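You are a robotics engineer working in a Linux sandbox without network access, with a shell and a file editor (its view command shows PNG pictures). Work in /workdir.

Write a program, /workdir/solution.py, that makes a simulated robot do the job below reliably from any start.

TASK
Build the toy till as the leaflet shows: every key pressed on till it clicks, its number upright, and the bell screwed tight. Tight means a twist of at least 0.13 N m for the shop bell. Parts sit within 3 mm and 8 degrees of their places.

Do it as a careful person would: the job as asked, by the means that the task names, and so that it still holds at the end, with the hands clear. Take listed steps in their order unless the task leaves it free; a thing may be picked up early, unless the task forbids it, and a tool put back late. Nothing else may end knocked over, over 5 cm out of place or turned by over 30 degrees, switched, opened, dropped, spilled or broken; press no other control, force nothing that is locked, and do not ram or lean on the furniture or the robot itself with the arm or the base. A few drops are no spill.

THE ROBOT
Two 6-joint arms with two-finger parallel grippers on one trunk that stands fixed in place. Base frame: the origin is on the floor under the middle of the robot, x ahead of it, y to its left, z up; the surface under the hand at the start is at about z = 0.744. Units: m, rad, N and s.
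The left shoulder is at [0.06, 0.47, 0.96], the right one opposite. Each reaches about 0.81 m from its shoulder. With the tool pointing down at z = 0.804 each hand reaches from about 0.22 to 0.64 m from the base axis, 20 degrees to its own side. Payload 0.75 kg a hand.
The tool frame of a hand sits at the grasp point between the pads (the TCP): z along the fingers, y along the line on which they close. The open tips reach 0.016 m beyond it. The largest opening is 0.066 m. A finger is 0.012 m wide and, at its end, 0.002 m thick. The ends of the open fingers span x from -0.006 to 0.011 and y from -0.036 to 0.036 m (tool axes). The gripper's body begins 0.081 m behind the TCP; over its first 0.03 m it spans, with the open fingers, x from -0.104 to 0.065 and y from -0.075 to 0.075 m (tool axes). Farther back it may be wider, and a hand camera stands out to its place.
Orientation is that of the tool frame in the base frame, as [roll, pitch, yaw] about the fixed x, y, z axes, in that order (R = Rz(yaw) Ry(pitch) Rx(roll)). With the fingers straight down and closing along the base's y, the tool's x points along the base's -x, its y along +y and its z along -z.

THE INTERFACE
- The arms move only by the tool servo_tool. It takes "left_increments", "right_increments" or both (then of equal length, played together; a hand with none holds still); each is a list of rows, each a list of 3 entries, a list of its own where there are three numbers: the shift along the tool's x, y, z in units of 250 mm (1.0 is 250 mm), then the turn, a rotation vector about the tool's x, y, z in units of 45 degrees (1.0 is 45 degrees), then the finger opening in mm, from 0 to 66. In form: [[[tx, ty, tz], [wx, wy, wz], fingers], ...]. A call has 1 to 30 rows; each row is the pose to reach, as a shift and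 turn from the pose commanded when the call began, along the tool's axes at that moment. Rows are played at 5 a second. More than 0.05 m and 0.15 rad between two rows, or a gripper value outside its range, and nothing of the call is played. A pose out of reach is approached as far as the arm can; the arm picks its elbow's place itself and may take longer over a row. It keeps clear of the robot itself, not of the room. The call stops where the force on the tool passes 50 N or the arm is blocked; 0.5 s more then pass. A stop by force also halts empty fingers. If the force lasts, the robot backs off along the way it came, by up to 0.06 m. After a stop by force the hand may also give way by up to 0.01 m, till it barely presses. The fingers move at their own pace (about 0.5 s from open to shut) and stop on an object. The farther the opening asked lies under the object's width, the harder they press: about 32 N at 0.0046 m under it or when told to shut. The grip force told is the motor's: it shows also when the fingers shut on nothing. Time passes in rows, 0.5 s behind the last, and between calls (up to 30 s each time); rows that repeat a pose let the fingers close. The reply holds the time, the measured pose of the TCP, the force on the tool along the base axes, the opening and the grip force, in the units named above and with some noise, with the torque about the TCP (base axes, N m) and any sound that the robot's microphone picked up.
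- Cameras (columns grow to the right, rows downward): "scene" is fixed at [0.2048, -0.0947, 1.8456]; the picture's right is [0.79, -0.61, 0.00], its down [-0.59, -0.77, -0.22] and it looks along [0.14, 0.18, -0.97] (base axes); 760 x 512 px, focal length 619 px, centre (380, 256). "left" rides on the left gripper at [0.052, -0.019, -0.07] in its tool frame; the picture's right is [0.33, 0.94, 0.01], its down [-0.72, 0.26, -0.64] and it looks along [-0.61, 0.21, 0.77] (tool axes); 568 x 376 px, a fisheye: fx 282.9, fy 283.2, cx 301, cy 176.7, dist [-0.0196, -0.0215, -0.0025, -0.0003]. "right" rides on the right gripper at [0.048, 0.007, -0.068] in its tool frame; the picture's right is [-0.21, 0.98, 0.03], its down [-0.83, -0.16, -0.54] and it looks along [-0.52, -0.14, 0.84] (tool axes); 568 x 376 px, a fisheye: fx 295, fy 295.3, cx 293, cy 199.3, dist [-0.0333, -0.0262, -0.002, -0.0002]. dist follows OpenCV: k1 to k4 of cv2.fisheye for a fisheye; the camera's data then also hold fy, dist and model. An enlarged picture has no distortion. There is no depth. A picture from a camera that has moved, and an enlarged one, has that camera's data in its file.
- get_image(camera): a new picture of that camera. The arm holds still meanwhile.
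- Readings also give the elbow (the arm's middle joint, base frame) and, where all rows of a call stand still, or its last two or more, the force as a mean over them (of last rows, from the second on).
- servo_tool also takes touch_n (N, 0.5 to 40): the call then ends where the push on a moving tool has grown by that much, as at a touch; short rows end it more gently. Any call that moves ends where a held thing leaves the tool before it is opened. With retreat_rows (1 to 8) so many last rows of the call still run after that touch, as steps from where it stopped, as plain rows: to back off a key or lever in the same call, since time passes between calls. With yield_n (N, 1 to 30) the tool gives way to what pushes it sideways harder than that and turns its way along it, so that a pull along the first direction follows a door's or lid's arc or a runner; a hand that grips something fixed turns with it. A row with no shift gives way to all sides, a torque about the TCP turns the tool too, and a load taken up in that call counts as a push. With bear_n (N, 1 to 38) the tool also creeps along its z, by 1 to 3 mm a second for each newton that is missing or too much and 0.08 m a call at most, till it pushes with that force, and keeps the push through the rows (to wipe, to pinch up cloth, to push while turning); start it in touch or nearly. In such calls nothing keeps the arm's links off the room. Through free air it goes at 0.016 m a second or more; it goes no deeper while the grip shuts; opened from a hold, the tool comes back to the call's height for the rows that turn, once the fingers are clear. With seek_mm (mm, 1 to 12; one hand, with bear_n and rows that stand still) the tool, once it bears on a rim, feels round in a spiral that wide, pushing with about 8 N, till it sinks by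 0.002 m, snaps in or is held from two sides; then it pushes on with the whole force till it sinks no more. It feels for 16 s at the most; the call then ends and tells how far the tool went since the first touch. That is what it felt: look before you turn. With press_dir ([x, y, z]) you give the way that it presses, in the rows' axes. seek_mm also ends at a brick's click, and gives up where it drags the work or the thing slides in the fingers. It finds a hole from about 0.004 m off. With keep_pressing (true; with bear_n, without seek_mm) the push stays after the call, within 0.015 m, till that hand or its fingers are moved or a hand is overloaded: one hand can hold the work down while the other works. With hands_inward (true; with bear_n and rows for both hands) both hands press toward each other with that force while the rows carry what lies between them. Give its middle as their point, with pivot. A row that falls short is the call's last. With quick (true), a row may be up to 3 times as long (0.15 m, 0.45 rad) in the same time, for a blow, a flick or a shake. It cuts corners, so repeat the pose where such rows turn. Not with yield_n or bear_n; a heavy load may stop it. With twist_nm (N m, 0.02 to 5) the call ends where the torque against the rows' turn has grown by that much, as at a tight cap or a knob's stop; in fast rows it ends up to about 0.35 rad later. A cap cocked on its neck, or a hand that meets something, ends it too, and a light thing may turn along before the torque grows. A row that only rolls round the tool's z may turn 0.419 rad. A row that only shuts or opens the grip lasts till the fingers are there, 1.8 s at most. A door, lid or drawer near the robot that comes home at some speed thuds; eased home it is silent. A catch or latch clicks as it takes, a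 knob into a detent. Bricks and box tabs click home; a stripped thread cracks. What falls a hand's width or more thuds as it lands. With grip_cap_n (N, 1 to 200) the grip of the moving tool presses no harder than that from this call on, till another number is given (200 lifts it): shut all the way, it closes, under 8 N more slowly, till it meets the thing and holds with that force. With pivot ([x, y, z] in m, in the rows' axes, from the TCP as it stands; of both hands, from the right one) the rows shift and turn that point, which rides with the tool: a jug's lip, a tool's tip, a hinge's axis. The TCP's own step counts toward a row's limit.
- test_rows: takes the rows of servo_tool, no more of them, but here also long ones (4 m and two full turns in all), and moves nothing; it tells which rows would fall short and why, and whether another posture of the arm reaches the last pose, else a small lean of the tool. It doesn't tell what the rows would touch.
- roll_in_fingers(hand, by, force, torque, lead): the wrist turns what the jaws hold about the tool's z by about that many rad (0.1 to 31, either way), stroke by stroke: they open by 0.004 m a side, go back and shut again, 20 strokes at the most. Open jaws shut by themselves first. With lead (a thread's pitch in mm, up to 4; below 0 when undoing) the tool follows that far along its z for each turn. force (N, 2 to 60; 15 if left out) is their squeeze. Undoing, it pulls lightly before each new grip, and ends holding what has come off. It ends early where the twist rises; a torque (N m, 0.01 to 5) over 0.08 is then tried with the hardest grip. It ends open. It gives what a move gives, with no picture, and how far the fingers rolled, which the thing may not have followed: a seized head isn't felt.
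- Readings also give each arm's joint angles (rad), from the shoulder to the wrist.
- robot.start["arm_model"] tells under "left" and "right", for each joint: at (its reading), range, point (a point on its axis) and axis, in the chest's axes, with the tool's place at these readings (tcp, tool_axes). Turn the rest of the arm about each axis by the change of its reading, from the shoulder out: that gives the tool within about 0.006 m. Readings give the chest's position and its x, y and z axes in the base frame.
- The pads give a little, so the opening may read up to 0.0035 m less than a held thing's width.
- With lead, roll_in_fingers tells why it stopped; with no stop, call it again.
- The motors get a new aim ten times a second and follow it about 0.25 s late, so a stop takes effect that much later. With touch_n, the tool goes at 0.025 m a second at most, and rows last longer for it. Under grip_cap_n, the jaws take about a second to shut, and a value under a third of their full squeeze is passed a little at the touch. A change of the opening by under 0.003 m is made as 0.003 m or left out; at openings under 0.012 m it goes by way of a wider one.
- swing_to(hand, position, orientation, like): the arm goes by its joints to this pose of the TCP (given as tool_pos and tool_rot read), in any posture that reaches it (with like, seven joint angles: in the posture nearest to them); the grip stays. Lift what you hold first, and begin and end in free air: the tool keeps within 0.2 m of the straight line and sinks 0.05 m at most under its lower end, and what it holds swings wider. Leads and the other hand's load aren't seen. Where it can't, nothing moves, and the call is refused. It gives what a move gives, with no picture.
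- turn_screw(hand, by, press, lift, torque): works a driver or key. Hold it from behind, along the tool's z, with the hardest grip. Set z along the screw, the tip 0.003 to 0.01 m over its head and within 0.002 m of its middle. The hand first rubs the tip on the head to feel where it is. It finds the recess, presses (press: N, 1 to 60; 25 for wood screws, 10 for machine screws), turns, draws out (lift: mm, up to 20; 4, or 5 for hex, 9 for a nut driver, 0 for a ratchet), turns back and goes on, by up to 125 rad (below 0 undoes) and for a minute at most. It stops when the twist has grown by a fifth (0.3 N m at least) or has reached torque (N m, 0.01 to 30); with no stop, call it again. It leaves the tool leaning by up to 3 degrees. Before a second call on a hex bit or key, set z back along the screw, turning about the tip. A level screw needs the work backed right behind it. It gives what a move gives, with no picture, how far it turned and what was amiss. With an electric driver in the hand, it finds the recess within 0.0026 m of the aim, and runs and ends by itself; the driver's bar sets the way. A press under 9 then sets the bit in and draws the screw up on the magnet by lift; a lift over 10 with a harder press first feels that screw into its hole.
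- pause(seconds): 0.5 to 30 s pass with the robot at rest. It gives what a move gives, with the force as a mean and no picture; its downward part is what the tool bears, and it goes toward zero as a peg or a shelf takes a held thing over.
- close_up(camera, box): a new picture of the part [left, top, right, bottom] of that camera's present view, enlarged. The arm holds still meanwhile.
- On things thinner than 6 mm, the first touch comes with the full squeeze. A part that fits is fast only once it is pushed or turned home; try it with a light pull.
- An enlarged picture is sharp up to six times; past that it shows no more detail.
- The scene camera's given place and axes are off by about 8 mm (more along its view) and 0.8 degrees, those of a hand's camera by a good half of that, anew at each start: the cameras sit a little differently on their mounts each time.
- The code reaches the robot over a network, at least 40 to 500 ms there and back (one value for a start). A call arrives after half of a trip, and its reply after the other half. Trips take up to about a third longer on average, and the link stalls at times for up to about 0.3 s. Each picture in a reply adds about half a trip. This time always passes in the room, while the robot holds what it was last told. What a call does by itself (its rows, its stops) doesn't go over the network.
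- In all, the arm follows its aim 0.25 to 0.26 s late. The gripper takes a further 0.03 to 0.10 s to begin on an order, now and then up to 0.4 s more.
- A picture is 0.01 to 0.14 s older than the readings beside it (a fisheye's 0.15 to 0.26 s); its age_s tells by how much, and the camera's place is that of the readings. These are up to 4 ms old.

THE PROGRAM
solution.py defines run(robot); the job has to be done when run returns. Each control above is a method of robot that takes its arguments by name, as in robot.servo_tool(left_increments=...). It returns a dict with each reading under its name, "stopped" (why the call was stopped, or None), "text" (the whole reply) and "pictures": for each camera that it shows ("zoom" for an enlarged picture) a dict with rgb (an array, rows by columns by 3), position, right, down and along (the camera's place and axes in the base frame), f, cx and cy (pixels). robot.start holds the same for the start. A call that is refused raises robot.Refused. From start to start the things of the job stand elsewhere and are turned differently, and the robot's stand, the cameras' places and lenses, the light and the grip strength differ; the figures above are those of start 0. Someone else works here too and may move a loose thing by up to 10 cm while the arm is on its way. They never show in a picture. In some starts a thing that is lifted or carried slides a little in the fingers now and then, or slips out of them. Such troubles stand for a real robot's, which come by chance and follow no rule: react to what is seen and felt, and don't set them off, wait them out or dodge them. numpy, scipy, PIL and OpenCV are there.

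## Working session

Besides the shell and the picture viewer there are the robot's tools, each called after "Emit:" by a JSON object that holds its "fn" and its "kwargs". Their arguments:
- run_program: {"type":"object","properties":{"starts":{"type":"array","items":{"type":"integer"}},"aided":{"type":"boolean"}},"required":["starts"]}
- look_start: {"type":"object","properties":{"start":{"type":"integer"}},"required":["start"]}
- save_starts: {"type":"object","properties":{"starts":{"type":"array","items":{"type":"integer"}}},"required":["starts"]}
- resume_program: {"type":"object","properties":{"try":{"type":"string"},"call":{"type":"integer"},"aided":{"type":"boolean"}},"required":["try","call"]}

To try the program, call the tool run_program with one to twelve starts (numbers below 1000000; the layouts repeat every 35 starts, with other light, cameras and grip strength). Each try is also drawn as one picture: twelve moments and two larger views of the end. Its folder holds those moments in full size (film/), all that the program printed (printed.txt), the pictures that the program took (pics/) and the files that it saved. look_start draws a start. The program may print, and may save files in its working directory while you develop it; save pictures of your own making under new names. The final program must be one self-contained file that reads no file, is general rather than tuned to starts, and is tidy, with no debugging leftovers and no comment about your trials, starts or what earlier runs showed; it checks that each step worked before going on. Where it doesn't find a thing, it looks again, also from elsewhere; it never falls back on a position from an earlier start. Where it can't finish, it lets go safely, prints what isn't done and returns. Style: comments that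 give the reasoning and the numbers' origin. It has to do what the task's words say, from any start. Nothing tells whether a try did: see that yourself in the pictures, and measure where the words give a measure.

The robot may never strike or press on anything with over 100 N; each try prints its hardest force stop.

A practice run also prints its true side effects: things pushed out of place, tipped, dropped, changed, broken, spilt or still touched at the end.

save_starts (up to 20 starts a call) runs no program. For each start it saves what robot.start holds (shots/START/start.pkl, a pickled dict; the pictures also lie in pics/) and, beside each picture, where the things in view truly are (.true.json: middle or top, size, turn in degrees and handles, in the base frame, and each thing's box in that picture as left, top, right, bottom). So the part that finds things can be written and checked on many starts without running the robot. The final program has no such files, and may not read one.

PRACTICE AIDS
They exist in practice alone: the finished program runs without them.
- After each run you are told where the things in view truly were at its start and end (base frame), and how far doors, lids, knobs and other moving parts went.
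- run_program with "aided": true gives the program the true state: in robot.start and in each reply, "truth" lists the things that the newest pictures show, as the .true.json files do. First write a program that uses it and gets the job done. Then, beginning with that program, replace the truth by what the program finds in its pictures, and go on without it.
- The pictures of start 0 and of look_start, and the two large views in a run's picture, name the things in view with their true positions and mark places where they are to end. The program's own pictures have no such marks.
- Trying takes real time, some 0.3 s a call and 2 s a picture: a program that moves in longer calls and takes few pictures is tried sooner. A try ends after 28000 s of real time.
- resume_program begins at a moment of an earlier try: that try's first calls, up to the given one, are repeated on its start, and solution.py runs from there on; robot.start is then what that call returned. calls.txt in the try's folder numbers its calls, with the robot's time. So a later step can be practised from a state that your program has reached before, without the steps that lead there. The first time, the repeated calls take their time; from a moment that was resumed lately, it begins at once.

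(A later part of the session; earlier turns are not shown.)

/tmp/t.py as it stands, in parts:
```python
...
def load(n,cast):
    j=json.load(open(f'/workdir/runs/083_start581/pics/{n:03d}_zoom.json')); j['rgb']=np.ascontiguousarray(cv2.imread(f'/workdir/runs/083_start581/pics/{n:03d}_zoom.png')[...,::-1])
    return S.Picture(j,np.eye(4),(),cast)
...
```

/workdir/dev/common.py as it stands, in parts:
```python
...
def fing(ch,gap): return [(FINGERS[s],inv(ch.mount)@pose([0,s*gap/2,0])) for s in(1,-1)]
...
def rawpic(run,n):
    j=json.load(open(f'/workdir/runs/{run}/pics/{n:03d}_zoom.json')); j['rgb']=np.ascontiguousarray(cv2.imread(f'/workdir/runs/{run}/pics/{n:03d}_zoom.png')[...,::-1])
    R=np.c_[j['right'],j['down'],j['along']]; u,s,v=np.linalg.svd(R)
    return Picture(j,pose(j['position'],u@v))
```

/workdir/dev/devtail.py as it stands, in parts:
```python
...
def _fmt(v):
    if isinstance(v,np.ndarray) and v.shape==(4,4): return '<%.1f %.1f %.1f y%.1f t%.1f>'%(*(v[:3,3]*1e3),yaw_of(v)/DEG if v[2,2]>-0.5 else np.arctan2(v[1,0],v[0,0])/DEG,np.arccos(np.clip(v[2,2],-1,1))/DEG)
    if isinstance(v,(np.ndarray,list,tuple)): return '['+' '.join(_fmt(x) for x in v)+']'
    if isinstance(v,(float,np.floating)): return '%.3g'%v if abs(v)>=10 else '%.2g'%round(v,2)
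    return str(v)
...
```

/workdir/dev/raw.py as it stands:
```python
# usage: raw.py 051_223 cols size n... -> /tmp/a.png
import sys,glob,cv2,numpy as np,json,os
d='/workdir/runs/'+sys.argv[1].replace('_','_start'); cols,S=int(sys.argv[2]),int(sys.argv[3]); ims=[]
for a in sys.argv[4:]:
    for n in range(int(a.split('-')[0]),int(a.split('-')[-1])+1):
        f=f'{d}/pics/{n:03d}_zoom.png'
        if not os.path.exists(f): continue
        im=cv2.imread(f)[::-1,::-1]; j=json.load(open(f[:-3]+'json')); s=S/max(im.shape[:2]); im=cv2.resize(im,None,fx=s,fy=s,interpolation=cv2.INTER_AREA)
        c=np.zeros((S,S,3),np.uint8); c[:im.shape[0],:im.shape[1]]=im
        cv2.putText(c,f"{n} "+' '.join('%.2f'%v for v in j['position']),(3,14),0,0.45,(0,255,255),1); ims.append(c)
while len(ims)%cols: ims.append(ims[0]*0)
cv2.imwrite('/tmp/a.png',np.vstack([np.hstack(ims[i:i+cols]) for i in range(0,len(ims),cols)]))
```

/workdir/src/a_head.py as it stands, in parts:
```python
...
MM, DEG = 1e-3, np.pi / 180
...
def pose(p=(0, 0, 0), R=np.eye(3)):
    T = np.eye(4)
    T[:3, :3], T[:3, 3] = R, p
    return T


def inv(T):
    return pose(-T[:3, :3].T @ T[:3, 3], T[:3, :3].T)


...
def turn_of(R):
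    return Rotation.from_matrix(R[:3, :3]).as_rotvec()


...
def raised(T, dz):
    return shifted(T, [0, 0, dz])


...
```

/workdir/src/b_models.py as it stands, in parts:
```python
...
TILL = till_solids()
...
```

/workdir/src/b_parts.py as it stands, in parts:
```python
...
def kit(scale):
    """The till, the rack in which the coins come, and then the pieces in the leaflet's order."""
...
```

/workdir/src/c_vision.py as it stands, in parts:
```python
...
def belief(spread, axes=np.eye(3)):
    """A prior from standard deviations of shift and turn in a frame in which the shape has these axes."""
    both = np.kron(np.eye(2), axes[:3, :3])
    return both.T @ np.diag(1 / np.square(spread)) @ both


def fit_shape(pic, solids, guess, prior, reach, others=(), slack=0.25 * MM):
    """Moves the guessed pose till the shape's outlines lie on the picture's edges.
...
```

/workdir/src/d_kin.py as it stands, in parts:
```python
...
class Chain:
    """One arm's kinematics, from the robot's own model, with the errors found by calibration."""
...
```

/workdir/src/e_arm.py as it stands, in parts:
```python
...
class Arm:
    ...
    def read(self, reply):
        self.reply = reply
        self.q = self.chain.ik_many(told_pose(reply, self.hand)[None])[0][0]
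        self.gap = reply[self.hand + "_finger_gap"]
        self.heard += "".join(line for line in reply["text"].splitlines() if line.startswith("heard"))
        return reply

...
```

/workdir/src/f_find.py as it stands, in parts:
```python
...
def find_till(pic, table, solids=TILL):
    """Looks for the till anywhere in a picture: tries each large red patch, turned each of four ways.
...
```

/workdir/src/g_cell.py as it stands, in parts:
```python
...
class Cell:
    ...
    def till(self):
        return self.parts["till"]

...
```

View /tmp/a.png

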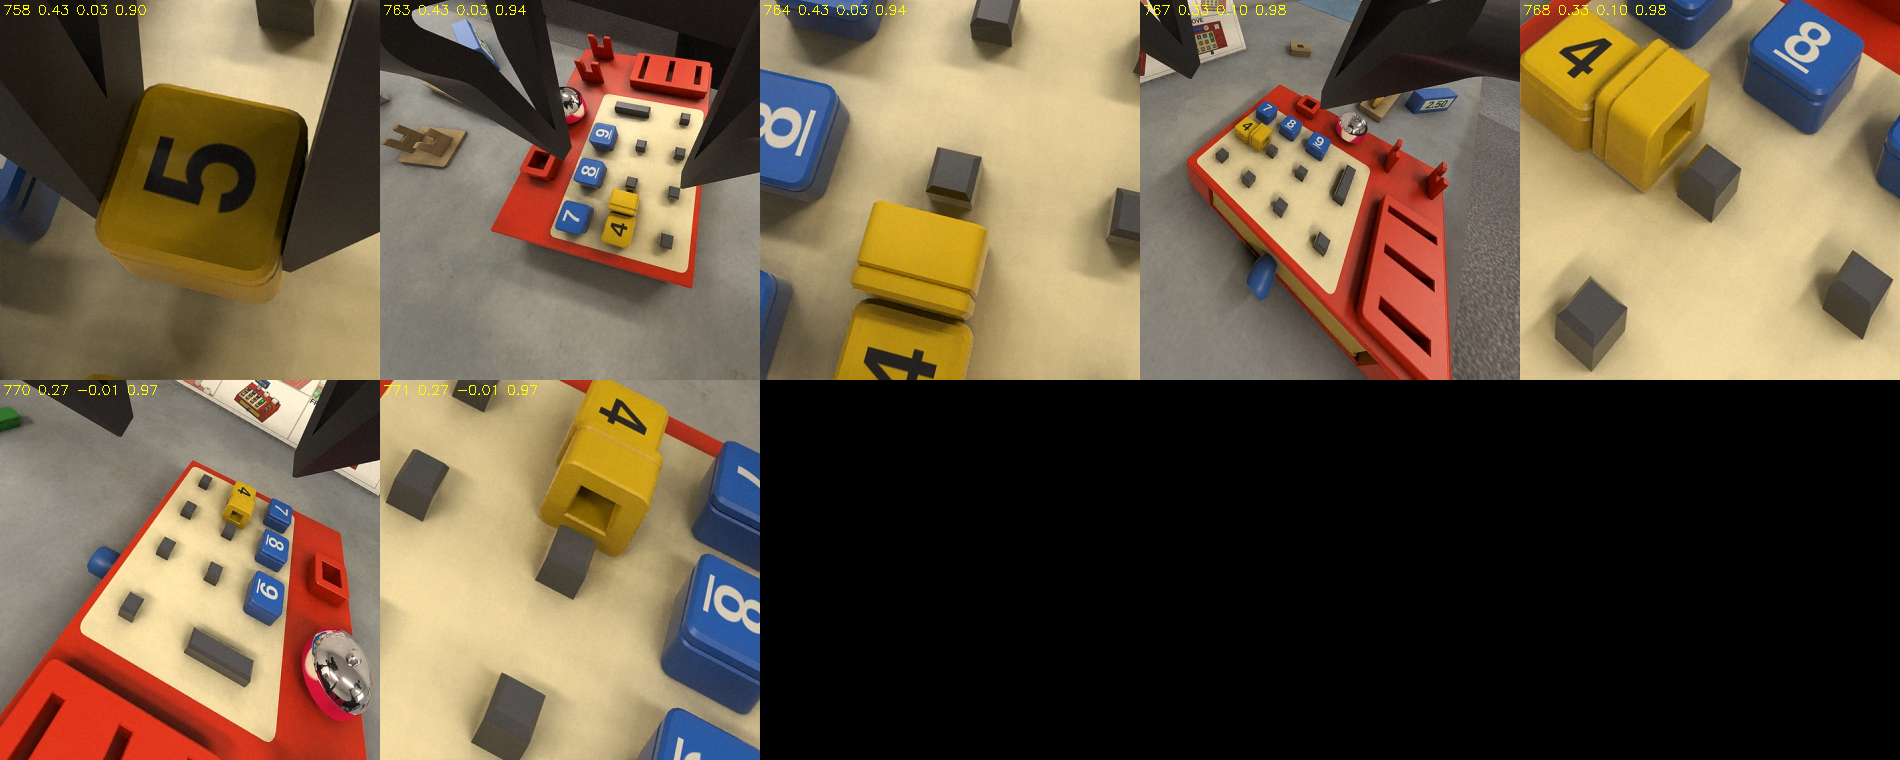

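```bash
cd /workdir && cat src/e_arm.py; cat dev/devtail.py dev/build.sh
```

```text
# ---------------------------------------------------------------- moving an arm

OPEN = 66 * MM
REST = np.array([0, -0.35, 1.95, 0, 1.35, 0])        # folded up over its own side, clear of the other arm
STIFFNESS = np.array([43, 265, 227, 78, 37, 20])     # of the joints, in N m per rad
DOWN = np.diag([-1.0, 1, -1])        # fingers down, camera on the robot's side


class Arm:
    """Drives one arm in joint space. q is where the motors are; adding the offsets gives the true angles."""

    def __init__(self, robot, hand):
        self.robot, self.hand, self.chain = robot, hand, Chain(robot.start, hand)
        self.heard, self.other = "", None            # the sounds of its calls; the other arm
        self.read(robot.start)
        self.aim, self.aim_known, self.opening = self.q.copy(), False, OPEN
        self.part = self.held = None                 # what it holds, and that part's pose in the tool's frame
        self.span, self.origin = 0.0, None           # the fingers' gap when they took it, and where it lay
        self.load = 0.0                              # the weight borne, in N
        self.cast = None                             # its camera's colour cast; the first picture, a wide one of the grey table, tells it
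        # A joint rests short of its aim by sag * lever + friction * direction + drift (rad); all are learnt on the way.
        self.habit = np.array([[0, 5, 0], [42, 12, 0], [38, 6.5, 0], [0, 2.7, 0], [0, 2.2, 0], [0, 3.5, 0]]) * 1e-3
        self.doubt = np.array([np.diag([s, f, 0]) for s, f in zip([0, 12, 12, 10, 10, 0], [2, 4, 3, 1.5, 1.5, 2])]) ** 2 * 1e-6

    def read(self, reply):
        self.reply = reply
        self.q = self.chain.ik_many(told_pose(reply, self.hand)[None])[0][0]
        self.gap = reply[self.hand + "_finger_gap"]
        self.heard += "".join(line for line in reply["text"].splitlines() if line.startswith("heard"))
        return reply

    @property
    def angles(self):
        return self.q + self.chain.offsets

    @property
    def tool(self):
        return self.chain.fk(self.angles)

    @property
    def holding(self):
        return self.part is not None and self.gap > self.span / 2

    def hull(self, opening):
        """Points on the fingers, the gripper and its camera, in the tool's frame."""
        finger = FINGER_POINTS + [0, opening / 2, 0]
        return np.vstack([finger, finger * [1, -1, 1], GRIPPER_POINTS, CAMERA_POINTS + self.chain.mount[:3, 3]])

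    def near(self, T):
        """Joint angles for the pose; where it is out of reach, for one drawn back toward the rest pose."""
        step = step_to(T, self.chain.fk(np.r_[self.chain.ik_many(T[None])[0][0, 0], REST[1:]])) * [1, 1, 1, 0, 0, 0]
        angles, ok = self.chain.ik_many(np.array([nudge(T, step * s) for s in np.linspace(0, 0.5, 26)]), -4 * MM)
        return angles[ok.argmax()].clip(LOW - 0.02, HIGH + 0.02)

    def strain(self, poses, spare):
        """How ill each tool pose suits the arm: 0 is easy; infinite where it, or 4 cm over it, is out of reach."""
        q, ok = self.chain.ik_many(poses, spare)
        above = poses.copy()
        above[:, 2, 3] += 0.04
        ok &= self.chain.ik_many(above, spare - 2 * MM)[1]
        straightness = (0.48 / np.maximum(q[:, 2] - self.chain.crank, 0.1)) ** 4          # a stretched arm aims badly
        return np.where(ok, np.sum(((2 * q - LOW - HIGH) / (HIGH - LOW)) ** 6, 1) * 0.5 + 0.02 * q[:, 5] ** 2 + straightness, np.inf)

    def levers(self, q):
        """How fast the arm's weight, taken to sit in the wrist, rises with each joint (m per rad)."""
        return self.chain.jacobian(q, apply(self.chain.fk(q), [0, 0, -0.13]))[2]

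    def lead(self, q, direction):
        lead = self.habit[:, 0] * self.levers(q) + self.habit[:, 1] * direction + self.habit[:, 2]
        return lead + self.load * self.chain.jacobian(q)[2] / STIFFNESS if self.load else lead

    def beyond(self, force):
        """How far past their angles the soft joints must be aimed for the fingertips to press with this force."""
        return self.chain.jacobian(self.angles, apply(self.tool, FINGERTIP))[:3].T @ force / STIFFNESS

    def learn(self, direction):
        """One step of a Kalman filter for each joint that has moved freely in a known direction."""
        features = np.c_[self.levers(self.q), direction, np.ones(6)]
        fading = np.array([1, 1, 0.85])
        for j in np.flatnonzero(np.abs(direction) > 0.99):
            self.habit[j] *= fading
            self.doubt[j] = self.doubt[j] * np.outer(fading, fading) + np.diag([0.0003, 0.0002, 0.0016]) ** 2
            gain = self.doubt[j] @ features[j]
            gain /= features[j] @ gain + 0.003 ** 2
            self.habit[j] += gain * np.clip(self.aim[j] - self.q[j] - self.habit[j] @ features[j], -0.012, 0.012)
            self.doubt[j] -= np.outer(gain, features[j] @ self.doubt[j])

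    def rows(self, aims):
        back = inv(self.chain.fk(self.aim))
        steps = [back @ self.chain.fk(aim) for aim in aims]
        return [[list(D[:3, 3] / 0.25), list(turn_of(D) / (45 * DEG)), float(self.opening / MM)] for D in steps]

    def play(self, aims, **options):
        """Sends joint aims as rows, in calls that turn less than half a turn. Tells why it stopped, if it did."""
        pairs, aims = zip([self.aim, *aims], aims), []
        for a, b in pairs:                           # a row may go 0.05 m and 0.15 rad, a quick one three times as far
            step = step_to(self.chain.fk(a), self.chain.fk(b)) / (3 if options.get("quick") else 1)
            aims += list(np.linspace(a, b, 2 + int(max(norm(step[:3]) / 0.045, norm(step[3:]) / 0.14)))[1:])
        while aims:
            turned = np.cumsum(np.abs(np.diff([self.aim] + aims[:30], axis=0)).sum(1))
            count = max(1, np.searchsorted(turned, 3.0))
            part, aims = aims[:count], aims[count:]
            reply = self.read(self.robot.servo_tool(**{self.hand + "_increments": self.rows(part)}, **options))
            self.aim = np.array(part[-1])
            self.aim_known &= "out of reach" not in reply["text"]
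            if reply["stopped"]:
                self.lose_aim()
                return reply["stopped"]
        return None

    def lose_aim(self):
        """After a stop the robot has changed both arms' aims by itself; the next swing sets one anew."""
        for arm in (self, self.other):
            arm.aim, arm.aim_known = arm.q + arm.lead(arm.q, 0), False

    def check(self, stopped):
        if stopped:
            raise Trouble(f"the {self.hand} arm was stopped: {stopped}")

    def swing(self, angles):
        q = angles - self.chain.offsets
        aim = q + self.lead(q, np.clip((q - self.q) / 0.005, -1, 1))
        T = self.chain.fk(aim)
        try:
            reply = self.read(self.robot.swing_to(
                hand=self.hand, position=list(T[:3, 3]), like=list(np.insert(aim * self.chain.sign, 2, 0)),
                orientation=list(Rotation.from_matrix(T[:3, :3]).as_euler("xyz"))))
        except self.robot.Refused:
            self.check(self.follow([[angles]], 0.1))
            return
        self.aim, self.aim_known = aim, True
        if reply["stopped"]:
            self.lose_aim()

    def paced(self, qs, speed):
        """Motor angles, row by row, along a path: at up to speed m/s, easing in and out, and resting at its end."""
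        tools = [self.chain.fk(q) for q in qs]
        steps = np.array([step_to(A, B) for A, B in zip(tools, tools[1:])])
        turned = np.maximum(norm(steps[:, 3:]), np.abs(np.diff(qs, axis=0)).max(1))
        way = np.r_[0, np.cumsum(np.maximum(norm(steps[:, :3]), 0.18 * turned) + 1e-9)]
        count = int(np.ceil(way[-1] / (0.2 * speed))) + 2
        pace = np.minimum(1, np.minimum(np.arange(1, count + 1) / 2, (np.arange(count, 0, -1) - 0.5) / 3))
        marks = way[-1] * np.r_[np.cumsum(pace) / pace.sum(), 1]
        return np.array([np.interp(marks, way, column) for column in qs.T]).T

    def follow(self, legs, speed=0.3, learn=True, push=None, **options):
        """Goes along legs, each a list of true joint angles, leading sag and friction.

        With push, a force in N, the fingertips then press with that force for a moment and ease off again.
        """
        aims, first, last, direction = [], self.q, self.q, np.zeros(6)
        for leg in legs:
            first, qs = last, np.vstack([last, leg - self.chain.offsets])
            if leg is legs[-1] or np.ptp(qs, axis=0).max() > 0.005:
                for q in self.paced(qs, speed):
                    direction, last = np.clip(direction + (q - last) / 0.002, -1, 1), q
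                    aims.append(q + self.lead(q, direction))
        if push is not None:
            aims += [aims[-1] + self.beyond(push) * share for share in (0.35, 0.7, 1, 1, 0.4, 0, 0)]
        stopped = self.play(aims, quick=speed > 0.1, **options)
        if learn and push is None and not stopped and self.aim_known and not self.load:
            self.learn(direction * (np.abs(last - first) > 0.015))
        return stopped

    def line(self, T, speed=0.1, **options):
        """Takes the tool straight to the true pose T."""
        step = step_to(self.tool, T)
        shares = np.linspace(0, 1, 2 + int(norm(step[:3]) / 0.01))[1:]
        angles, ok = self.chain.ik_many(np.array([nudge(self.tool, step * s) for s in shares]), -4 * MM)
        if not ok.all():
            raise Trouble(f"the {self.hand} hand can't reach that far")
        return self.follow([angles], speed, **options)

    def rise(self, by, speed=0.08):
        """Draws the tool straight up, as far as the arm's reach allows."""
        self.check(self.follow([[self.near(raised(self.tool, dz)) for dz in np.linspace(0, by, 6)[1:]]], speed))

    def trim(self, T):
        """One small move of those joints that are off the true pose T; the others rest in the middle of their friction."""
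        miss = self.chain.ik_many(T[None])[0][0] - self.angles
        if np.abs(miss).max() > 0.5:
            raise Trouble(f"the {self.hand} hand is far from where it should be")
        effect = np.abs(miss) * np.maximum(norm(self.chain.jacobian(self.q)[:3].T), 0.05)
        direction = np.sign(miss) * (effect > 0.4 * MM)
        aim = self.q + miss * np.abs(direction) + self.lead(self.q, direction)
        self.check(self.play([self.aim + (aim - self.aim) * s for s in (0.65, 1, 1)]))
        self.learn(direction)

    def grip(self, opening, rows=1, **options):
        self.opening = float(np.clip(opening, 0, OPEN))
        return self.play([self.aim] * rows, **options)

    def fingers(self):
        """The fingers as bodies in the camera's frame."""
        return [(FINGERS[side], inv(self.chain.mount) @ pose([0, side * self.gap / 2, 0])) for side in (1, -1)]

    def look(self, points):
        """An enlarged picture that holds these points of the room, as far as the camera sees them."""
        lens, size = self.chain.lens, np.array(self.chain.frame_size)
        seen = apply(inv(self.tool @ self.chain.mount), points)
        angle = np.minimum(np.arctan2(norm(seen[:, :2]), seen[:, 2]), 52 * DEG)
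        bent = angle * (1 + angle[:, None] ** [2, 4, 6, 8] @ lens["dist"])
        px = unit(seen[:, :2] + 1e-9) * bent[:, None] * lens["f"] + [lens["cx"], lens["cy"]]
        low, high = np.clip(px.min(0), 0, size - 60), np.clip(px.max(0), 60, size)
        box = [int(v) for v in (*low, *np.maximum(high, low + 60))]
        data = self.robot.close_up(camera=self.hand, box=box)["pictures"]["zoom"]
        self.q = self.chain.ik_many((told_camera(data) @ inv(self.chain.told_mount))[None])[0][0]
        pic = Picture(data, self.tool @ self.chain.mount, self.fingers(), self.cast)
        self.cast = pic.cast
        return pic

    def look_at(self, point, radius):
        camera = self.tool @ self.chain.mount
        across = np.linalg.svd([point - camera[:3, 3]])[2][1:]
        return self.look(point + circle(radius, 0, count=12)[:, :2] @ across)

# ======== development harness (never part of the final program)
import pickle as _pk, time as _tm, os as _os, traceback as _tb
_ST={'n':0,'t':0,'fits':0}
def _fmt(v):
    if isinstance(v,np.ndarray) and v.shape==(4,4): return '<%.1f %.1f %.1f y%.1f t%.1f>'%(*(v[:3,3]*1e3),yaw_of(v)/DEG if v[2,2]>-0.5 else np.arctan2(v[1,0],v[0,0])/DEG,np.arccos(np.clip(v[2,2],-1,1))/DEG)
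    if isinstance(v,(np.ndarray,list,tuple)): return '['+' '.join(_fmt(x) for x in v)+']'
    if isinstance(v,(float,np.floating)): return '%.3g'%v if abs(v)>=10 else '%.2g'%round(v,2)
    return str(v)
def note(*a):
    with open('notes.txt','a') as f: print('#%d %.0fs'%(_ST['n'],_ST['t']),*[_fmt(v) for v in a],file=f)
class _Rec:
    def __init__(s,r): s._r=r; s.start=r.start; s.Refused=r.Refused
    def __getattr__(s,name):
        def call(**k):
            r=getattr(s._r,name)(**k); _ST['n']+=1; _ST['t']=r.get('t',_ST['t'])
            with open('calls.pkl','ab') as f: _pk.dump((_ST['n'],name,k,{a:b for a,b in r.items() if a!='pictures'}),f)
            extra=[l for l in r['text'].split('\n') if not l.startswith(('t:','left_','right_','chest','left joints','right joints','stops so far'))]
            if name not in('close_up','get_image','test_rows') and (extra or r['stopped']): note('  REPLY',name,extra)
            return r
        return call
_look=Arm.look
def _look2(self,points):
    pic=_look(self,points); pic.n=_ST['n']
    d={k:v for k,v in pic.__dict__.items() if k in('pose','f','centre','n')}
    d.update(hand=self.hand,q=self.q,gap=self.gap,mount=self.chain.mount,file=max((f for f in _os.listdir('pics') if f.endswith('zoom.png')),key=lambda f:int(f.split('_')[0])) if _os.path.isdir('pics') and any(f.endswith('zoom.png') for f in _os.listdir('pics')) else None)
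    if d['file'] is None: d['png']=cv2.imencode('.png',pic.rgb)[1]
    with open('looks.pkl','ab') as f: _pk.dump(d,f)
    return pic
Arm.look=_look2
_fit=fit_shape; _outline=outline
def outline(*a):
    r=_outline(*a); _ST['outline']=r[0]; return r
def fit_shape(pic,solids,*a,**k):
    fit=_fit(pic,solids,*a,**k)
    if fit.share and hasattr(pic,'n'):
        pts=_ST['outline']
        with open('fits.pkl','ab') as f: _pk.dump((pic.n,len(solids),fit.share,fit.T,pic.pixels(apply(fit.T,pts)).astype(np.float16),np.ones(len(pts),bool)),f)
    return fit
def _state(cell):
    return dict(cell={k:v for k,v in cell.__dict__.items() if k not in('robot','arms','parts')},start=_ST['start'],
        arms={h:({k:(v.name if k=='part' and v else v) for k,v in a.__dict__.items() if k not in('robot','chain','reply','other')},a.chain.__dict__) for h,a in cell.arms.items()},
        parts={n:{**{k:getattr(p,k) for k in('pose','score','clicked','done')},'on':p.on and p.on.name} for n,p in cell.parts.items()})
def checkpoint(cell,tag):
    import zlib
    _os.makedirs('cp',exist_ok=True); open('cp/%d.pkl'%_ST['n'],'wb').write(zlib.compress(_pk.dumps(_state(cell)),1)); note('CHECKPOINT',tag)
def restore(cls,robot,path):
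    import zlib
    d=_pk.loads(zlib.decompress(open(path,'rb').read())); st=d['start']; now=robot.start; robot.start=_ST['start']=st
    for p in st['pictures'].values(): p['rgb']=np.zeros(p['shape'],np.uint8)
    c=cls(robot); c.__dict__.update(d['cell']); c.parts=kit(c.scale); _ST['n']=int(path.split('/')[-1][:-4])
    if c.towers is None:
        lab=cv2.connectedComponents(np.uint8(c.clutter>c.table+MM))[1]; size=np.sqrt(np.bincount(lab.ravel()))[lab]*CELL
        c.towers=cv2.dilate(np.float32(c.table+0.28*(c.clutter>c.table+0.1)*(size>0.12)),disc(0.012))
    for n,v in d['parts'].items(): c.parts[n].__dict__.update(v); c.parts[n].on=c.parts.get(v.get('on'))
    for h,(a,ch) in d['arms'].items():
        c.arms[h].__dict__.update(a); c.arms[h].chain.__dict__.update(ch); c.arms[h].part=c.parts.get(a['part'])
        if a['habit'].shape[1]==2: c.arms[h].habit=np.pad(a['habit'],((0,0),(0,1))); c.arms[h].doubt=np.pad(a['doubt'],((0,0),(0,1),(0,1)))
    for p in st['pictures'].values(): del p['rgb']
    if 'left_tool_pos' in now:
        for a in c.arms.values(): a.read(now)
    return c
_run=run
def run(robot):
    t0=_tm.time(); c0=_tm.process_time()
    _ST['start']={**robot.start,'pictures':{c:{**{k:v for k,v in p.items() if k!='rgb'},'shape':p['rgb'].shape} for c,p in robot.start['pictures'].items()}}
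    try: _run(_Rec(robot))
    except Exception: note(_tb.format_exc()); print('EXC',_tb.format_exc()[-100:])
    import resource; print('real %.0f s, cpu %.0f s, %d MB'%(_tm.time()-t0,_tm.process_time()-c0,resource.getrusage(0).ru_maxrss/1024))
#!/bin/bash
# usage: dev/build.sh [experiment.py]  -> solution.py with the dev harness
cd /workdir; cat src/[a-z]_*.py $1 dev/devtail.py > solution.py; python3 -c "import solution"
```

```bash
cd /workdir && for n in $(seq 715 765); do f=runs/086_start714/pics/${n}_zoom.json; [ -f $f ] && echo $n $(cat $f | cut -c1-60) $(python3 -c "import json;j=json.load(open('$f'));print(j['f'],j['cx'],j['cy'])"); done; ls runs/086_start714/pics | awk -F_ '$1>=735 && $1<=765' | tr '\n' ' '; python3 dev/raw.py 086_714 4 480 733-758
```

```text
715 {"position": [0.4107, 0.0765, 0.8977], "right": [0.8761, 0.4 1068.5 133.7 444.1
717 {"position": [0.4119, 0.0756, 0.8804], "right": [0.8774, 0.4 172.9 370.5 370.5
729 {"position": [0.4141, 0.0753, 0.916], "right": [0.8756, 0.46 190.8 409.0 409.0
730 {"position": [0.4141, 0.0753, 0.916], "right": [0.8756, 0.46 851.1 160.6 698.8
733 {"position": [0.2214, 0.3982, 0.8928], "right": [-0.0025, 0. 1077.6 194.2 573.8
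740 {"position": [0.2213, 0.3999, 0.886], "right": [0.0099, 0.99 1085.8 132.6 401.3
744 {"position": [0.4314, 0.0341, 0.922], "right": [0.4936, -0.8 178.9 184.2 383.4
745 {"position": [0.4314, 0.0341, 0.922], "right": [0.4936, -0.8 1102.8 125.8 407.3
747 {"position": [0.4333, 0.0356, 0.9085], "right": [0.4881, -0. 169.7 203.9 363.8
758 {"position": [0.435, 0.0345, 0.8972], "right": [0.4934, -0.8 1187.0 121.2 402.8
763 {"position": [0.4341, 0.0335, 0.9432], "right": [0.4916, -0. 264.7 176.6 354.3
764 {"position": [0.4341, 0.0335, 0.9432], "right": [0.4916, -0. 1137.0 212.3 562.1
740_zoom.json 740_zoom.png 744_zoom.json 744_zoom.png 745_zoom.json 745_zoom.png 747_zoom.json 747_zoom.png 758_zoom.json 758_zoom.png 763_zoom.json 763_zoom.png 764_zoom.json 764_zoom.png 
```

View /tmp/a.png

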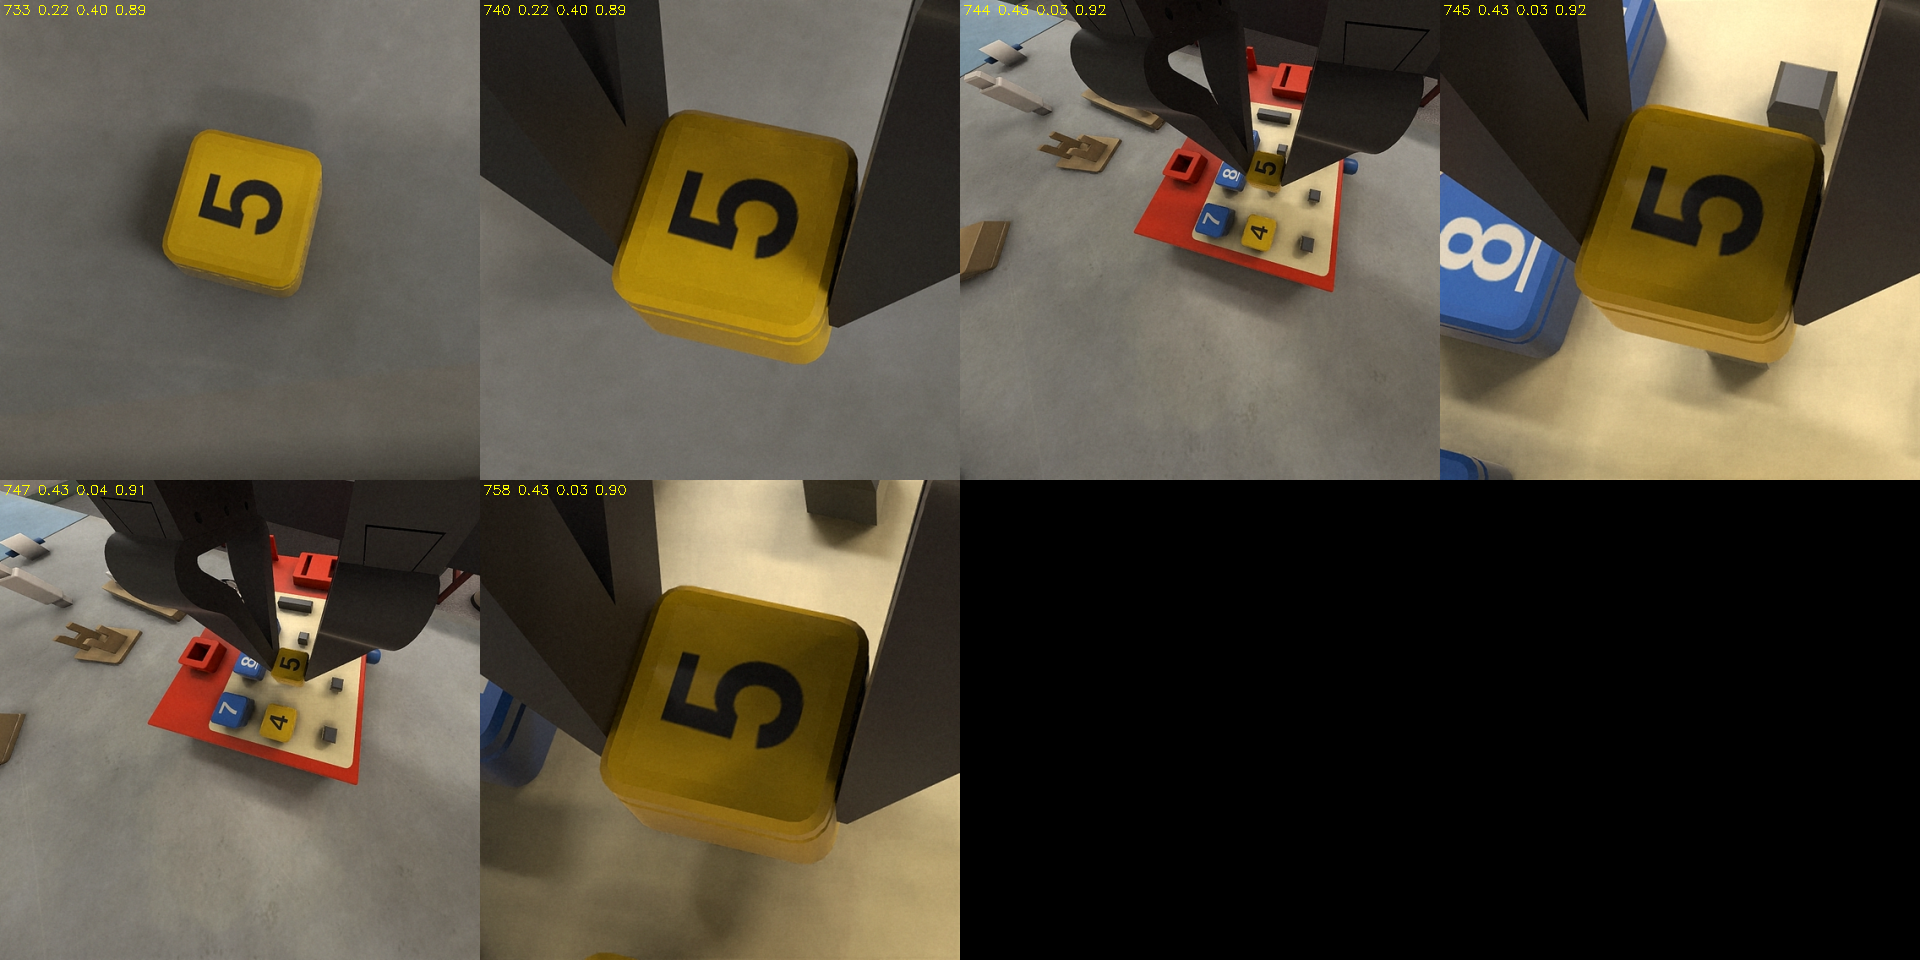

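```bash
cd /workdir && cat > /tmp/m.py <<'E'
exec(open('/workdir/dev/common.py').read())
run='086_start714'
st=pickle.load(open('/workdir/shots/714/start.pkl','rb'))
tr=json.load(open(glob.glob('/workdir/shots/714/pics/*scene.true.json')[0]))['things']
print([ (t['name'],t.get('size')) for t in tr if t['name'] in('till body','number five key','cash insert')])
E
OMP_NUM_THREADS=1 python3 /tmp/m.py; sed -n 1,200p src/b_parts.py; grep -n "STEMS\|GROOVE\|DECK" src/b_models.py
```

```text
[('till body', [0.217, 0.161, 0.077]), ('cash insert', [0.148, 0.132, 0.033]), ('number five key', [0.021, 0.021, 0.015])]


# The printed signs as pen strokes: x,y in mm on the key's top, strokes parted by semicolons.
STROKES = {
    "0": "0,5 2,4 3,1 3,-1 2,-4 0,-5 -2,-4 -3,-1 -3,1 -2,4 0,5; -4,-7.3 4,-7.3",
    "1": "-2,3 0,5 0,-5; -2,-5 2,-5",
    "2": "-3,3 -2,5 1,5 3,3 2,0 -2,-3 -3,-5 3,-5",
    "3": "-3,3 -1,5 1,5 3,3 2,1 0,0 2,-1 3,-3 1,-5 -1,-5 -3,-3",
    "4": "2,-5 2,5 1,5 -3.5,-2.7 3.5,-2.7",
    "5": "2.5,5 -2,5 -3,0 0,1 2,0 3,-2 2,-4.5 0,-5 -3,-4",
    "6": "3,4 1,5 -1,5 -3,1 -3,-2 -1,-5 1,-5 3,-2 2,1 -1,1 -3,-1; -4,-7.3 4,-7.3",
    "7": "-3,5 3,5 0,-1 -1,-5",
    "8": "0,0 2,1 3,3 1,5 -1,5 -3,3 -2,1 2,-1 3,-3 1,-5 -1,-5 -3,-3 -2,-1 0,0; -4,-7.3 4,-7.3",
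    "9": "-3,-4 -1,-5 1,-5 3,-1 3,2 1,5 -1,5 -3,2 -2,-1 1,-1 3,1; -4,-7.3 4,-7.3",
    "total": "-4.5,2.6 4.5,2.6; -4.5,-2.6 4.5,-2.6",
}
GROOVE = 3.7                                         # mm over a key's middle, where its cap begins
X, Y, Z = np.eye(3)


def sign_image(name):
    """The sign at 2 px a mm, 18 mm square."""
    image = np.zeros((144, 144), np.float32)
    for stroke in STROKES[name].split(";"):
        points = np.array([pair.split(",") for pair in stroke.split()], float)
        cv2.polylines(image, [np.int32(points * 8 + 72)], False, 1, 10 if points[0, 1] < -7 else 16)
    return cv2.GaussianBlur(cv2.resize(image, (36, 36), interpolation=cv2.INTER_AREA), (0, 0), 0.8)


SIGNS = {name: sign_image(name) for name in STROKES}
SIGNS["socket"] = cv2.GaussianBlur(np.pad(np.ones((18, 18), np.float32), 9), (0, 0), 0.8)        # the 9 mm hole in a key's underside


def turns(axis, count, flip=None):
    """Equal turns about an axis; with flip, each also after a half turn about that other axis."""
    flips = [np.eye(3)] if flip is None else [np.eye(3), turn(flip * np.pi)]
    return np.array([pose(R=turn(axis * 2 * np.pi * k / count) @ F) for F in flips for k in range(count)])


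class Part:
    """One piece of the kit: its shape, how it is held, where it belongs, and where it is.

    grips: (point, closing axis, width, how far the fingertips pass the point), in mm;
    twins: turns that leave it as good as it was; lookalikes: turns that leave its outline as it was;
    rests: the ways it can lie, as (turn, the yaw after which that repeats), the usual one first;
    marks: further solids, whose outlines show only once it has fallen over.
    """

    def __init__(self, name, colour, scale, solids, place, grips, rests, twins=turns(Z, 1), lookalikes=turns(Z, 1), marks=()):
        self.name, self.colour, self.scale = name, colour, scale
        self.solids, self.marks = ([solid.resized(scale) for solid in shape] for shape in (solids, marks))
        self.points = np.vstack([solid.points for solid in self.solids])
        self.points = self.points[ConvexHull(self.points).vertices]
        self.middle = (self.points.min(0) + self.points.max(0)) / 2
        self.radius = norm(self.points - self.middle).max()
        self.place = pose(np.array(place) * MM * scale)
        self.twins, self.lookalikes = twins, lookalikes
        # A grasp is the tool's pose in the part's frame: each grip from every side, but no two that twins make alike.
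        self.grasps, self.widths = np.zeros((0, 4, 4)), []
        for (point, axis, width, beyond), way, angle in itertools.product(grips, (1, -1), np.arange(0, 360, 7.5)):
            R = turn(axis * angle * DEG) @ np.c_[np.cross(way * axis, -Z if axis[2] == 0 else Y), way * axis, -Z if axis[2] == 0 else Y]
            tip = FINGERTIP * [name != "bell", 1, 1]             # the bell has to turn on the wrist's own axis
            grasp = pose((point + R[:, 2] * beyond) * MM * scale - R @ tip, R)
            if not np.any(np.abs((twins @ grasp)[:, None] - self.grasps).max((2, 3)) < 1e-6):
                self.grasps, self.widths = np.r_[self.grasps, [grasp]], np.r_[self.widths, width * MM * scale]
        self.rests = [(pose([0, 0, -(self.points @ R[2]).min()], R), period * DEG) for R, period in rests]
        self.done = self.clicked = False
        self.tried = []                              # the tool's poses at failed attempts; the next had better come from another side
        self.lose()

    def lose(self):
        """pose: where it is; score: how good that sighting was; on: the rack or the till, if it rides on one."""
        self.pose, self.score, self.on = None, 0.0, None

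    def shape_at(self, T):
        return self.solids + self.marks * int(T[2, 2] < 0.9)

    def __str__(self):
        return f"key {self.name}" if self.name in STEMS else f"{self.name} coin" if self.name in SLOTS else self.name


def kit(scale):
    """The till, the rack in which the coins come, and then the pieces in the leaflet's order."""
    level, on_side, on_end = np.eye(3), Rx(90 * DEG), Ry(90 * DEG)
    parts = [Part("till", "red", scale, TILL, (0, 0, 0),
                  [((*STEMS[name], 55), axis, 8.75, 3) for name, axis in (("total", X), ("9", X), ("9", Y), ("6", X), ("6", Y))],
                  [(level, 360)]),
             Part("rack", "wood", scale, [block("wood", 151.3, 41.4, 0, 13, 3, bevel=0.5)], (0, 0, 0), [], [(level, 180)])]

    shape = [block("yellow", 150, 112, 3, 34, 5.5), block("yellow", 150, 112, 2, 3, 1.5), block(None, 146, 108, 0, 2),
             lathed("blue", ((8.15, -61), (8.85, -65), (9.05, -72.5), (8.15, -75.5), (6.75, -78)), 1, (0, 0, 18)),
             lathed("blue", ((6.4, -56), (8.15, -61)), 1, (0, 0, 18), False)]           # the knob's root is lost in shade
    shape += [block("shade", 45.5, 103.2, 34, 34.02, 0, x) for x in (-48.85, 0, 48.85)]
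    grips = [((0, y, 20), X, 51.8, 4) for y in (-24, -12, 0)]                           # across both dividers
    grips += [((x, y, 22), Y, 4, 3) for x, y in ((-49, -54), (49, -54), (0, 54))]       # by the front or back wall
    grips += [((x, 0, 22), X, 3, 3) for x in (-73.3, 73.3)]                             # by a side wall
    parts.append(Part("drawer", "yellow", scale, shape, (0, -24.7, SILL), grips, [(level, 360)], lookalikes=turns(Z, 2)))

    dome = [(17 * np.cos(a), 5.5 + 9.3 * np.sin(a)) for a in np.linspace(0, 1.4, 6)]
    shape = [lathed("chrome", ((17, -7), (17, 5.5))), lathed("chrome", dome, edges=False),
             lathed("chrome", ((2.5, 14.5), (3.1, 20), (2, 21.4)), edges=False)]
    marks = [lathed("grey", [(17.05, 6.5)] + [(r + 0.1, z + 0.1) for r, z in dome[1:]]), lathed("chrome", ((2.7, 14.5), (2.7, 20))),
             lathed("grey", ((16.6, -7.02), (16.6, -7))), lathed("chrome", ((4.3, -7.04), (4.3, -7.02)))]    # dome, knob, underside, hole
    parts.append(Part("bell", "chrome", scale, shape, (*STUD, 65.4), [((0, 0, 0), Y, 34, 3.5)],
                      [(level, 1), (on_side, 360), (Rx(143 * DEG), 360)], turns(Z, 24), marks=marks))         # the last: on dome and knob

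    for name in [*"".join(KEY_ROWS), "total"]:
        colour = "green" if name == "total" else "blue" if name in "789" else "yellow" if name in "456" else "grey"
        shape = [block(colour, 20.85, 56.85 if name == "total" else 20.85, -7.5, 7.5, 2.85, bevel=1)]
        common = name, colour, scale, shape, (*STEMS[name], DECK + 7.5)
        if name == "total":
            parts.append(Part(*common, [((0, 0, 0), X, 21, 3.5), ((0, 0, 0), Y, 57, 3.5)],
                              [(level, 180), (on_end, 180), (on_side, 180)], turns(Z, 2), turns(X, 2)))
        else:
            parts.append(Part(*common, [((0, 0, 0), axis, 21, 3.5) for axis in (X, Y)], [(level, 90), (on_side, 180)],
                              lookalikes=turns(Z, 4, X)))

    for name, colour in (("brown", "brown"), ("silver", "grey"), ("gold", "brown")):
        y, r = SLOTS[name][0], SLOTS[name][1] / 2
        shape = [lathed(colour, ((r - 0.7, -2.5), (r, -1.8), (r, 1.8), (r - 0.7, 2.5)), 1)]
        # By its faces; or, to stand a flat coin up, by its rim with the corners of fingers that lean 45 degrees.
        grips = [((0, 0, 0), Y, 5, -2.5), ((0, 4.2, 0), X, 2 * r, 5)]
        parts.append(Part(name, colour, scale, shape, (80, y, DECK + r), grips, [(on_side, 1), (level, 180)], turns(Y, 48, Z)))

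    shape = [lathed("grey", ((15.8, -16), (15.8, 16)), 0), lathed("blue", ((3, -28), (3.9, -27), (3.9, 27), (3, 28)), 0)]
    parts.append(Part("roll", "grey", scale, shape, (*FORKS, 70.6), [((0, 0, 0), Y, 31.6, 7)], [(level, 180)], turns(X, 2, Z)))

    shape = [Solid("grey", ring(19, 19, -21.4, 1), ring(22, 22, -19.9, 1.8), ring(22, 22, 17.3, 1.8), ring(19, 19, 18.8, 1)),
             block("grey", 14, 14, -33, -21.4), block("grey", 14, 14, 18.8, 33, bevel=2)]
    parts.append(Part("post", "grey", scale, shape, (*SOCKET, SOCKET_TOP + 21.4), [((0, 0, 3), Y, 22, 6)],
                      [(level, 90), (on_side, 360)], turns(Z, 4)))

    shape = [block("blue", 84, 24, -20, 20, 3, bevel=1.5)]
    parts.append(Part("display", "blue", scale, shape, (*SOCKET, SOCKET_TOP + 60.2), [((0, 0, 0), Y, 24, 3), ((0, 0, 0), Z, 40, 3)],
                      [(level, 180), (on_side, 180), (on_end, 180)], lookalikes=turns(Z, 2, X)))
    return {part.name: part for part in parts}
63:DECK, STEM_TOP, SLOT_TOP, SOCKET_TOP, STUD_TOP, FORK_TOP, SILL = 50.0, 58.1, 61.45, 63.5, 71.0, 77.6, 6.0
65:STEMS = {name: ((-84, -48, -12, 26)[column], 13.9 - 36 * row)
67:STEMS["total"] = (26, -4.1)
74:              block("cream", 146.5, 110.6, 49.8, DECK, 5.3, -29, -22)]
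75:    solids += [block("dark", 8.75, 35.65 if name == "total" else 8.75, DECK, STEM_TOP, 0, *at) for name, at in STEMS.items()]
```

```bash
cd /workdir && sed -n 60,90p src/b_models.py; cat > /tmp/m.py <<'E'
exec(open('/workdir/dev/common.py').read())
run='086_start714'
st=pickle.load(open('/workdir/shots/714/start.pkl','rb'))
scale=0.217/np.ptp(TILL[0].points[:,0]); print(scale)
P=kit(scale); key=P['5']; till=P['till']
ch=Chain(st,'left')
def pic(n,gap):
    p=rawpic(run,n); p.fingers=fing(ch,gap); return p
np.set_printoptions(precision=2)
# till from wide pics
res={}
for n in (744,747,763):
    p=pic(n,0.02 if n<760 else 0.066)
    f=find_till(p,0.744)
    T=f.T
    for r,s in((0.004,0.4*MM),(0.002,0.3*MM)):
        f=fit_shape(p,till.solids,T,belief([0.03]*3+[0.07]*3),r,p.fingers,s); T=f.T
    res[n]=p.pose@T; print(n,f.share,_fmt(res[n]))
seat=res[747]@key.place
for n in (745,758):
    p=pic(n,0.02)
    best=[]
    for dz in (0,3,6,10,20,23,26):
      for sw in (0,):
        T=inv(p.pose)@raised(seat,dz*MM)
        for r,s in((0.005,0.4*MM),(0.002,0.3*MM),(0.001,0.15*MM)):
            f=fit_shape(p,key.solids,T,belief([0.01]*3+[0.1]*3),r,p.fingers,s); T=f.T
            if T is None: break
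        if f.share: best.append((f.share,dz,T))
    for s,dz,T in sorted(best,key=lambda b:-b[0])[:5]:
        print(n,round(s,2),dz,'cam',T[:3,3]*1e3,'vs seat',_fmt(inv(seat)@p.pose@T), 'tool',(ch.mount@T)[:3,3]*1e3, turn_of(inv(seat)@p.pose@T)/DEG)
E
OMP_NUM_THREADS=1 python3 /tmp/m.py
```

```text
# Sizes are in mm at the kit's middle size; all parts grow or shrink by one factor, found at the start.
# They are the parts' own, measured from camera pictures. The till's frame: x to the right,
# y to the back, z up from the middle of its underside. A part in its place has the same axes.
DECK, STEM_TOP, SLOT_TOP, SOCKET_TOP, STUD_TOP, FORK_TOP, SILL = 50.0, 58.1, 61.45, 63.5, 71.0, 77.6, 6.0
KEY_ROWS = ("789", "456", "1230")                    # the leaflet's view from above, back row first
STEMS = {name: ((-84, -48, -12, 26)[column], 13.9 - 36 * row)
         for row, names in enumerate(KEY_ROWS) for column, name in enumerate(names)}
STEMS["total"] = (26, -4.1)
SLOTS = {"brown": (-64.1, 26), "silver": (-34.1, 30), "gold": (-4.1, 34)}     # y, and the coin's diameter
SOCKET, STUD, FORKS = (-48, 59.9), (10, 57.9), (78, 51.9)


def till_solids():
    solids = [Solid("red", ring(217, 161, 0, 1), ring(220, 164, 2.8, 2), ring(220, 164, 48.1, 2), ring(216.6, 160.6, 49.8, 1)),
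              block("cream", 146.5, 110.6, 49.8, DECK, 5.3, -29, -22)]
    solids += [block("dark", 8.75, 35.65 if name == "total" else 8.75, DECK, STEM_TOP, 0, *at) for name, at in STEMS.items()]
    solids += [block("dark", size + 0.7, 5.63, SLOT_TOP, SLOT_TOP + 0.02, 0, 80, y) for y, size in SLOTS.values()]
    solids += [block("red", 4, 27, 49.8, FORK_TOP, 0, FORKS[0] + dx, FORKS[1], False) for dx in (-20, 20)]
    return solids + [block("red", 44, 84, 49.8, SLOT_TOP, 3, 80, -34, False),
                     block("red", 26, 26, 49.8, SOCKET_TOP, 3, *SOCKET, False), block(None, 9, 9, 49.8, STUD_TOP, 3, *STUD)]


def finger(side):
    """One finger at zero opening, in the tool's frame: the tapered end, whose outline is fitted, and its root."""
    flip = np.array([1, side, 1])
    tip = np.array([(x, y, 16.3) for x in (-1.7, 8.3) for y in (0, 1.7)]) * flip
    waist = np.array([(-13.8, 3.3, -18), (17, 3.3, -18), (-13, 17, -18), (15, 17.1, -18)]) * flip
    return [Solid("dark", tip, waist),
            Solid("dark", waist, ring(58, 21, -42, 0, 0, 15) * flip, ring(58, 20, -58, 0, 0, 16) * flip,
                  ring(40, 19, -77, 0, 0, 16.5) * flip, edges=False)]

0.9863636363636363
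744 0.4947916666666667 <413.7 -28.5 694.2 y-73.7 t1.2>
747 0.49743589743589745 <413.4 -29.2 698.5 y-73.8 t1.3>
763 0.8588235294117647 <372.3 -26.4 739.3 y-163.6 t0.3>
745 0.2 6 cam [ -0.08 -11.94 168.69] vs seat <9.5 -0.9 8.1 y1.5 t3.4> tool [-44.25  -1.67  69.  ] [-3.19  1.22  1.47]
745 0.18 3 cam [  0.53 -12.2  167.89] vs seat <9.9 -0.2 8.7 y-0.4 t2.5> tool [-43.41  -1.22  68.56] [-1.64 -1.86 -0.45]
745 0.17 10 cam [ -0.96 -12.38 164.53] vs seat <8.1 0.8 11.7 y1.7 t4.9> tool [-41.54  -3.08  66.  ] [-1.04 -4.8   1.73]
745 0.14 0 cam [  0.97 -12.01 172.48] vs seat <10.9 -2.0 4.6 y1.5 t5.4> tool [-46.29  -0.24  72.03] [-1.22 -5.22  1.5 ]
745 0.14 20 cam [ -2.76  -4.44 154.78] vs seat <6.9 -3.0 23.8 y1.8 t2.1> tool [-41.9   -4.3   53.36] [0.7  2.01 1.78]
758 0.1 0 cam [ -7.04  -8.64 152.88] vs seat <2.0 4.8 -1.0 y0.2 t6.0> tool [-38.54  -9.52  54.33] [ 1.3  -5.89  0.15]
758 0.04 6 cam [ -7.69  -2.18 147.96] vs seat <2.2 0.7 6.0 y-0.1 t0.7> tool [-40.51  -9.39  46.43] [ 0.25 -0.68 -0.06]
758 0.02 3 cam [ -7.82  -4.34 150.63] vs seat <1.9 1.6 2.7 y-0.0 t0.9> tool [-40.56  -9.66  49.85] [ 0.27 -0.85 -0.02]
```

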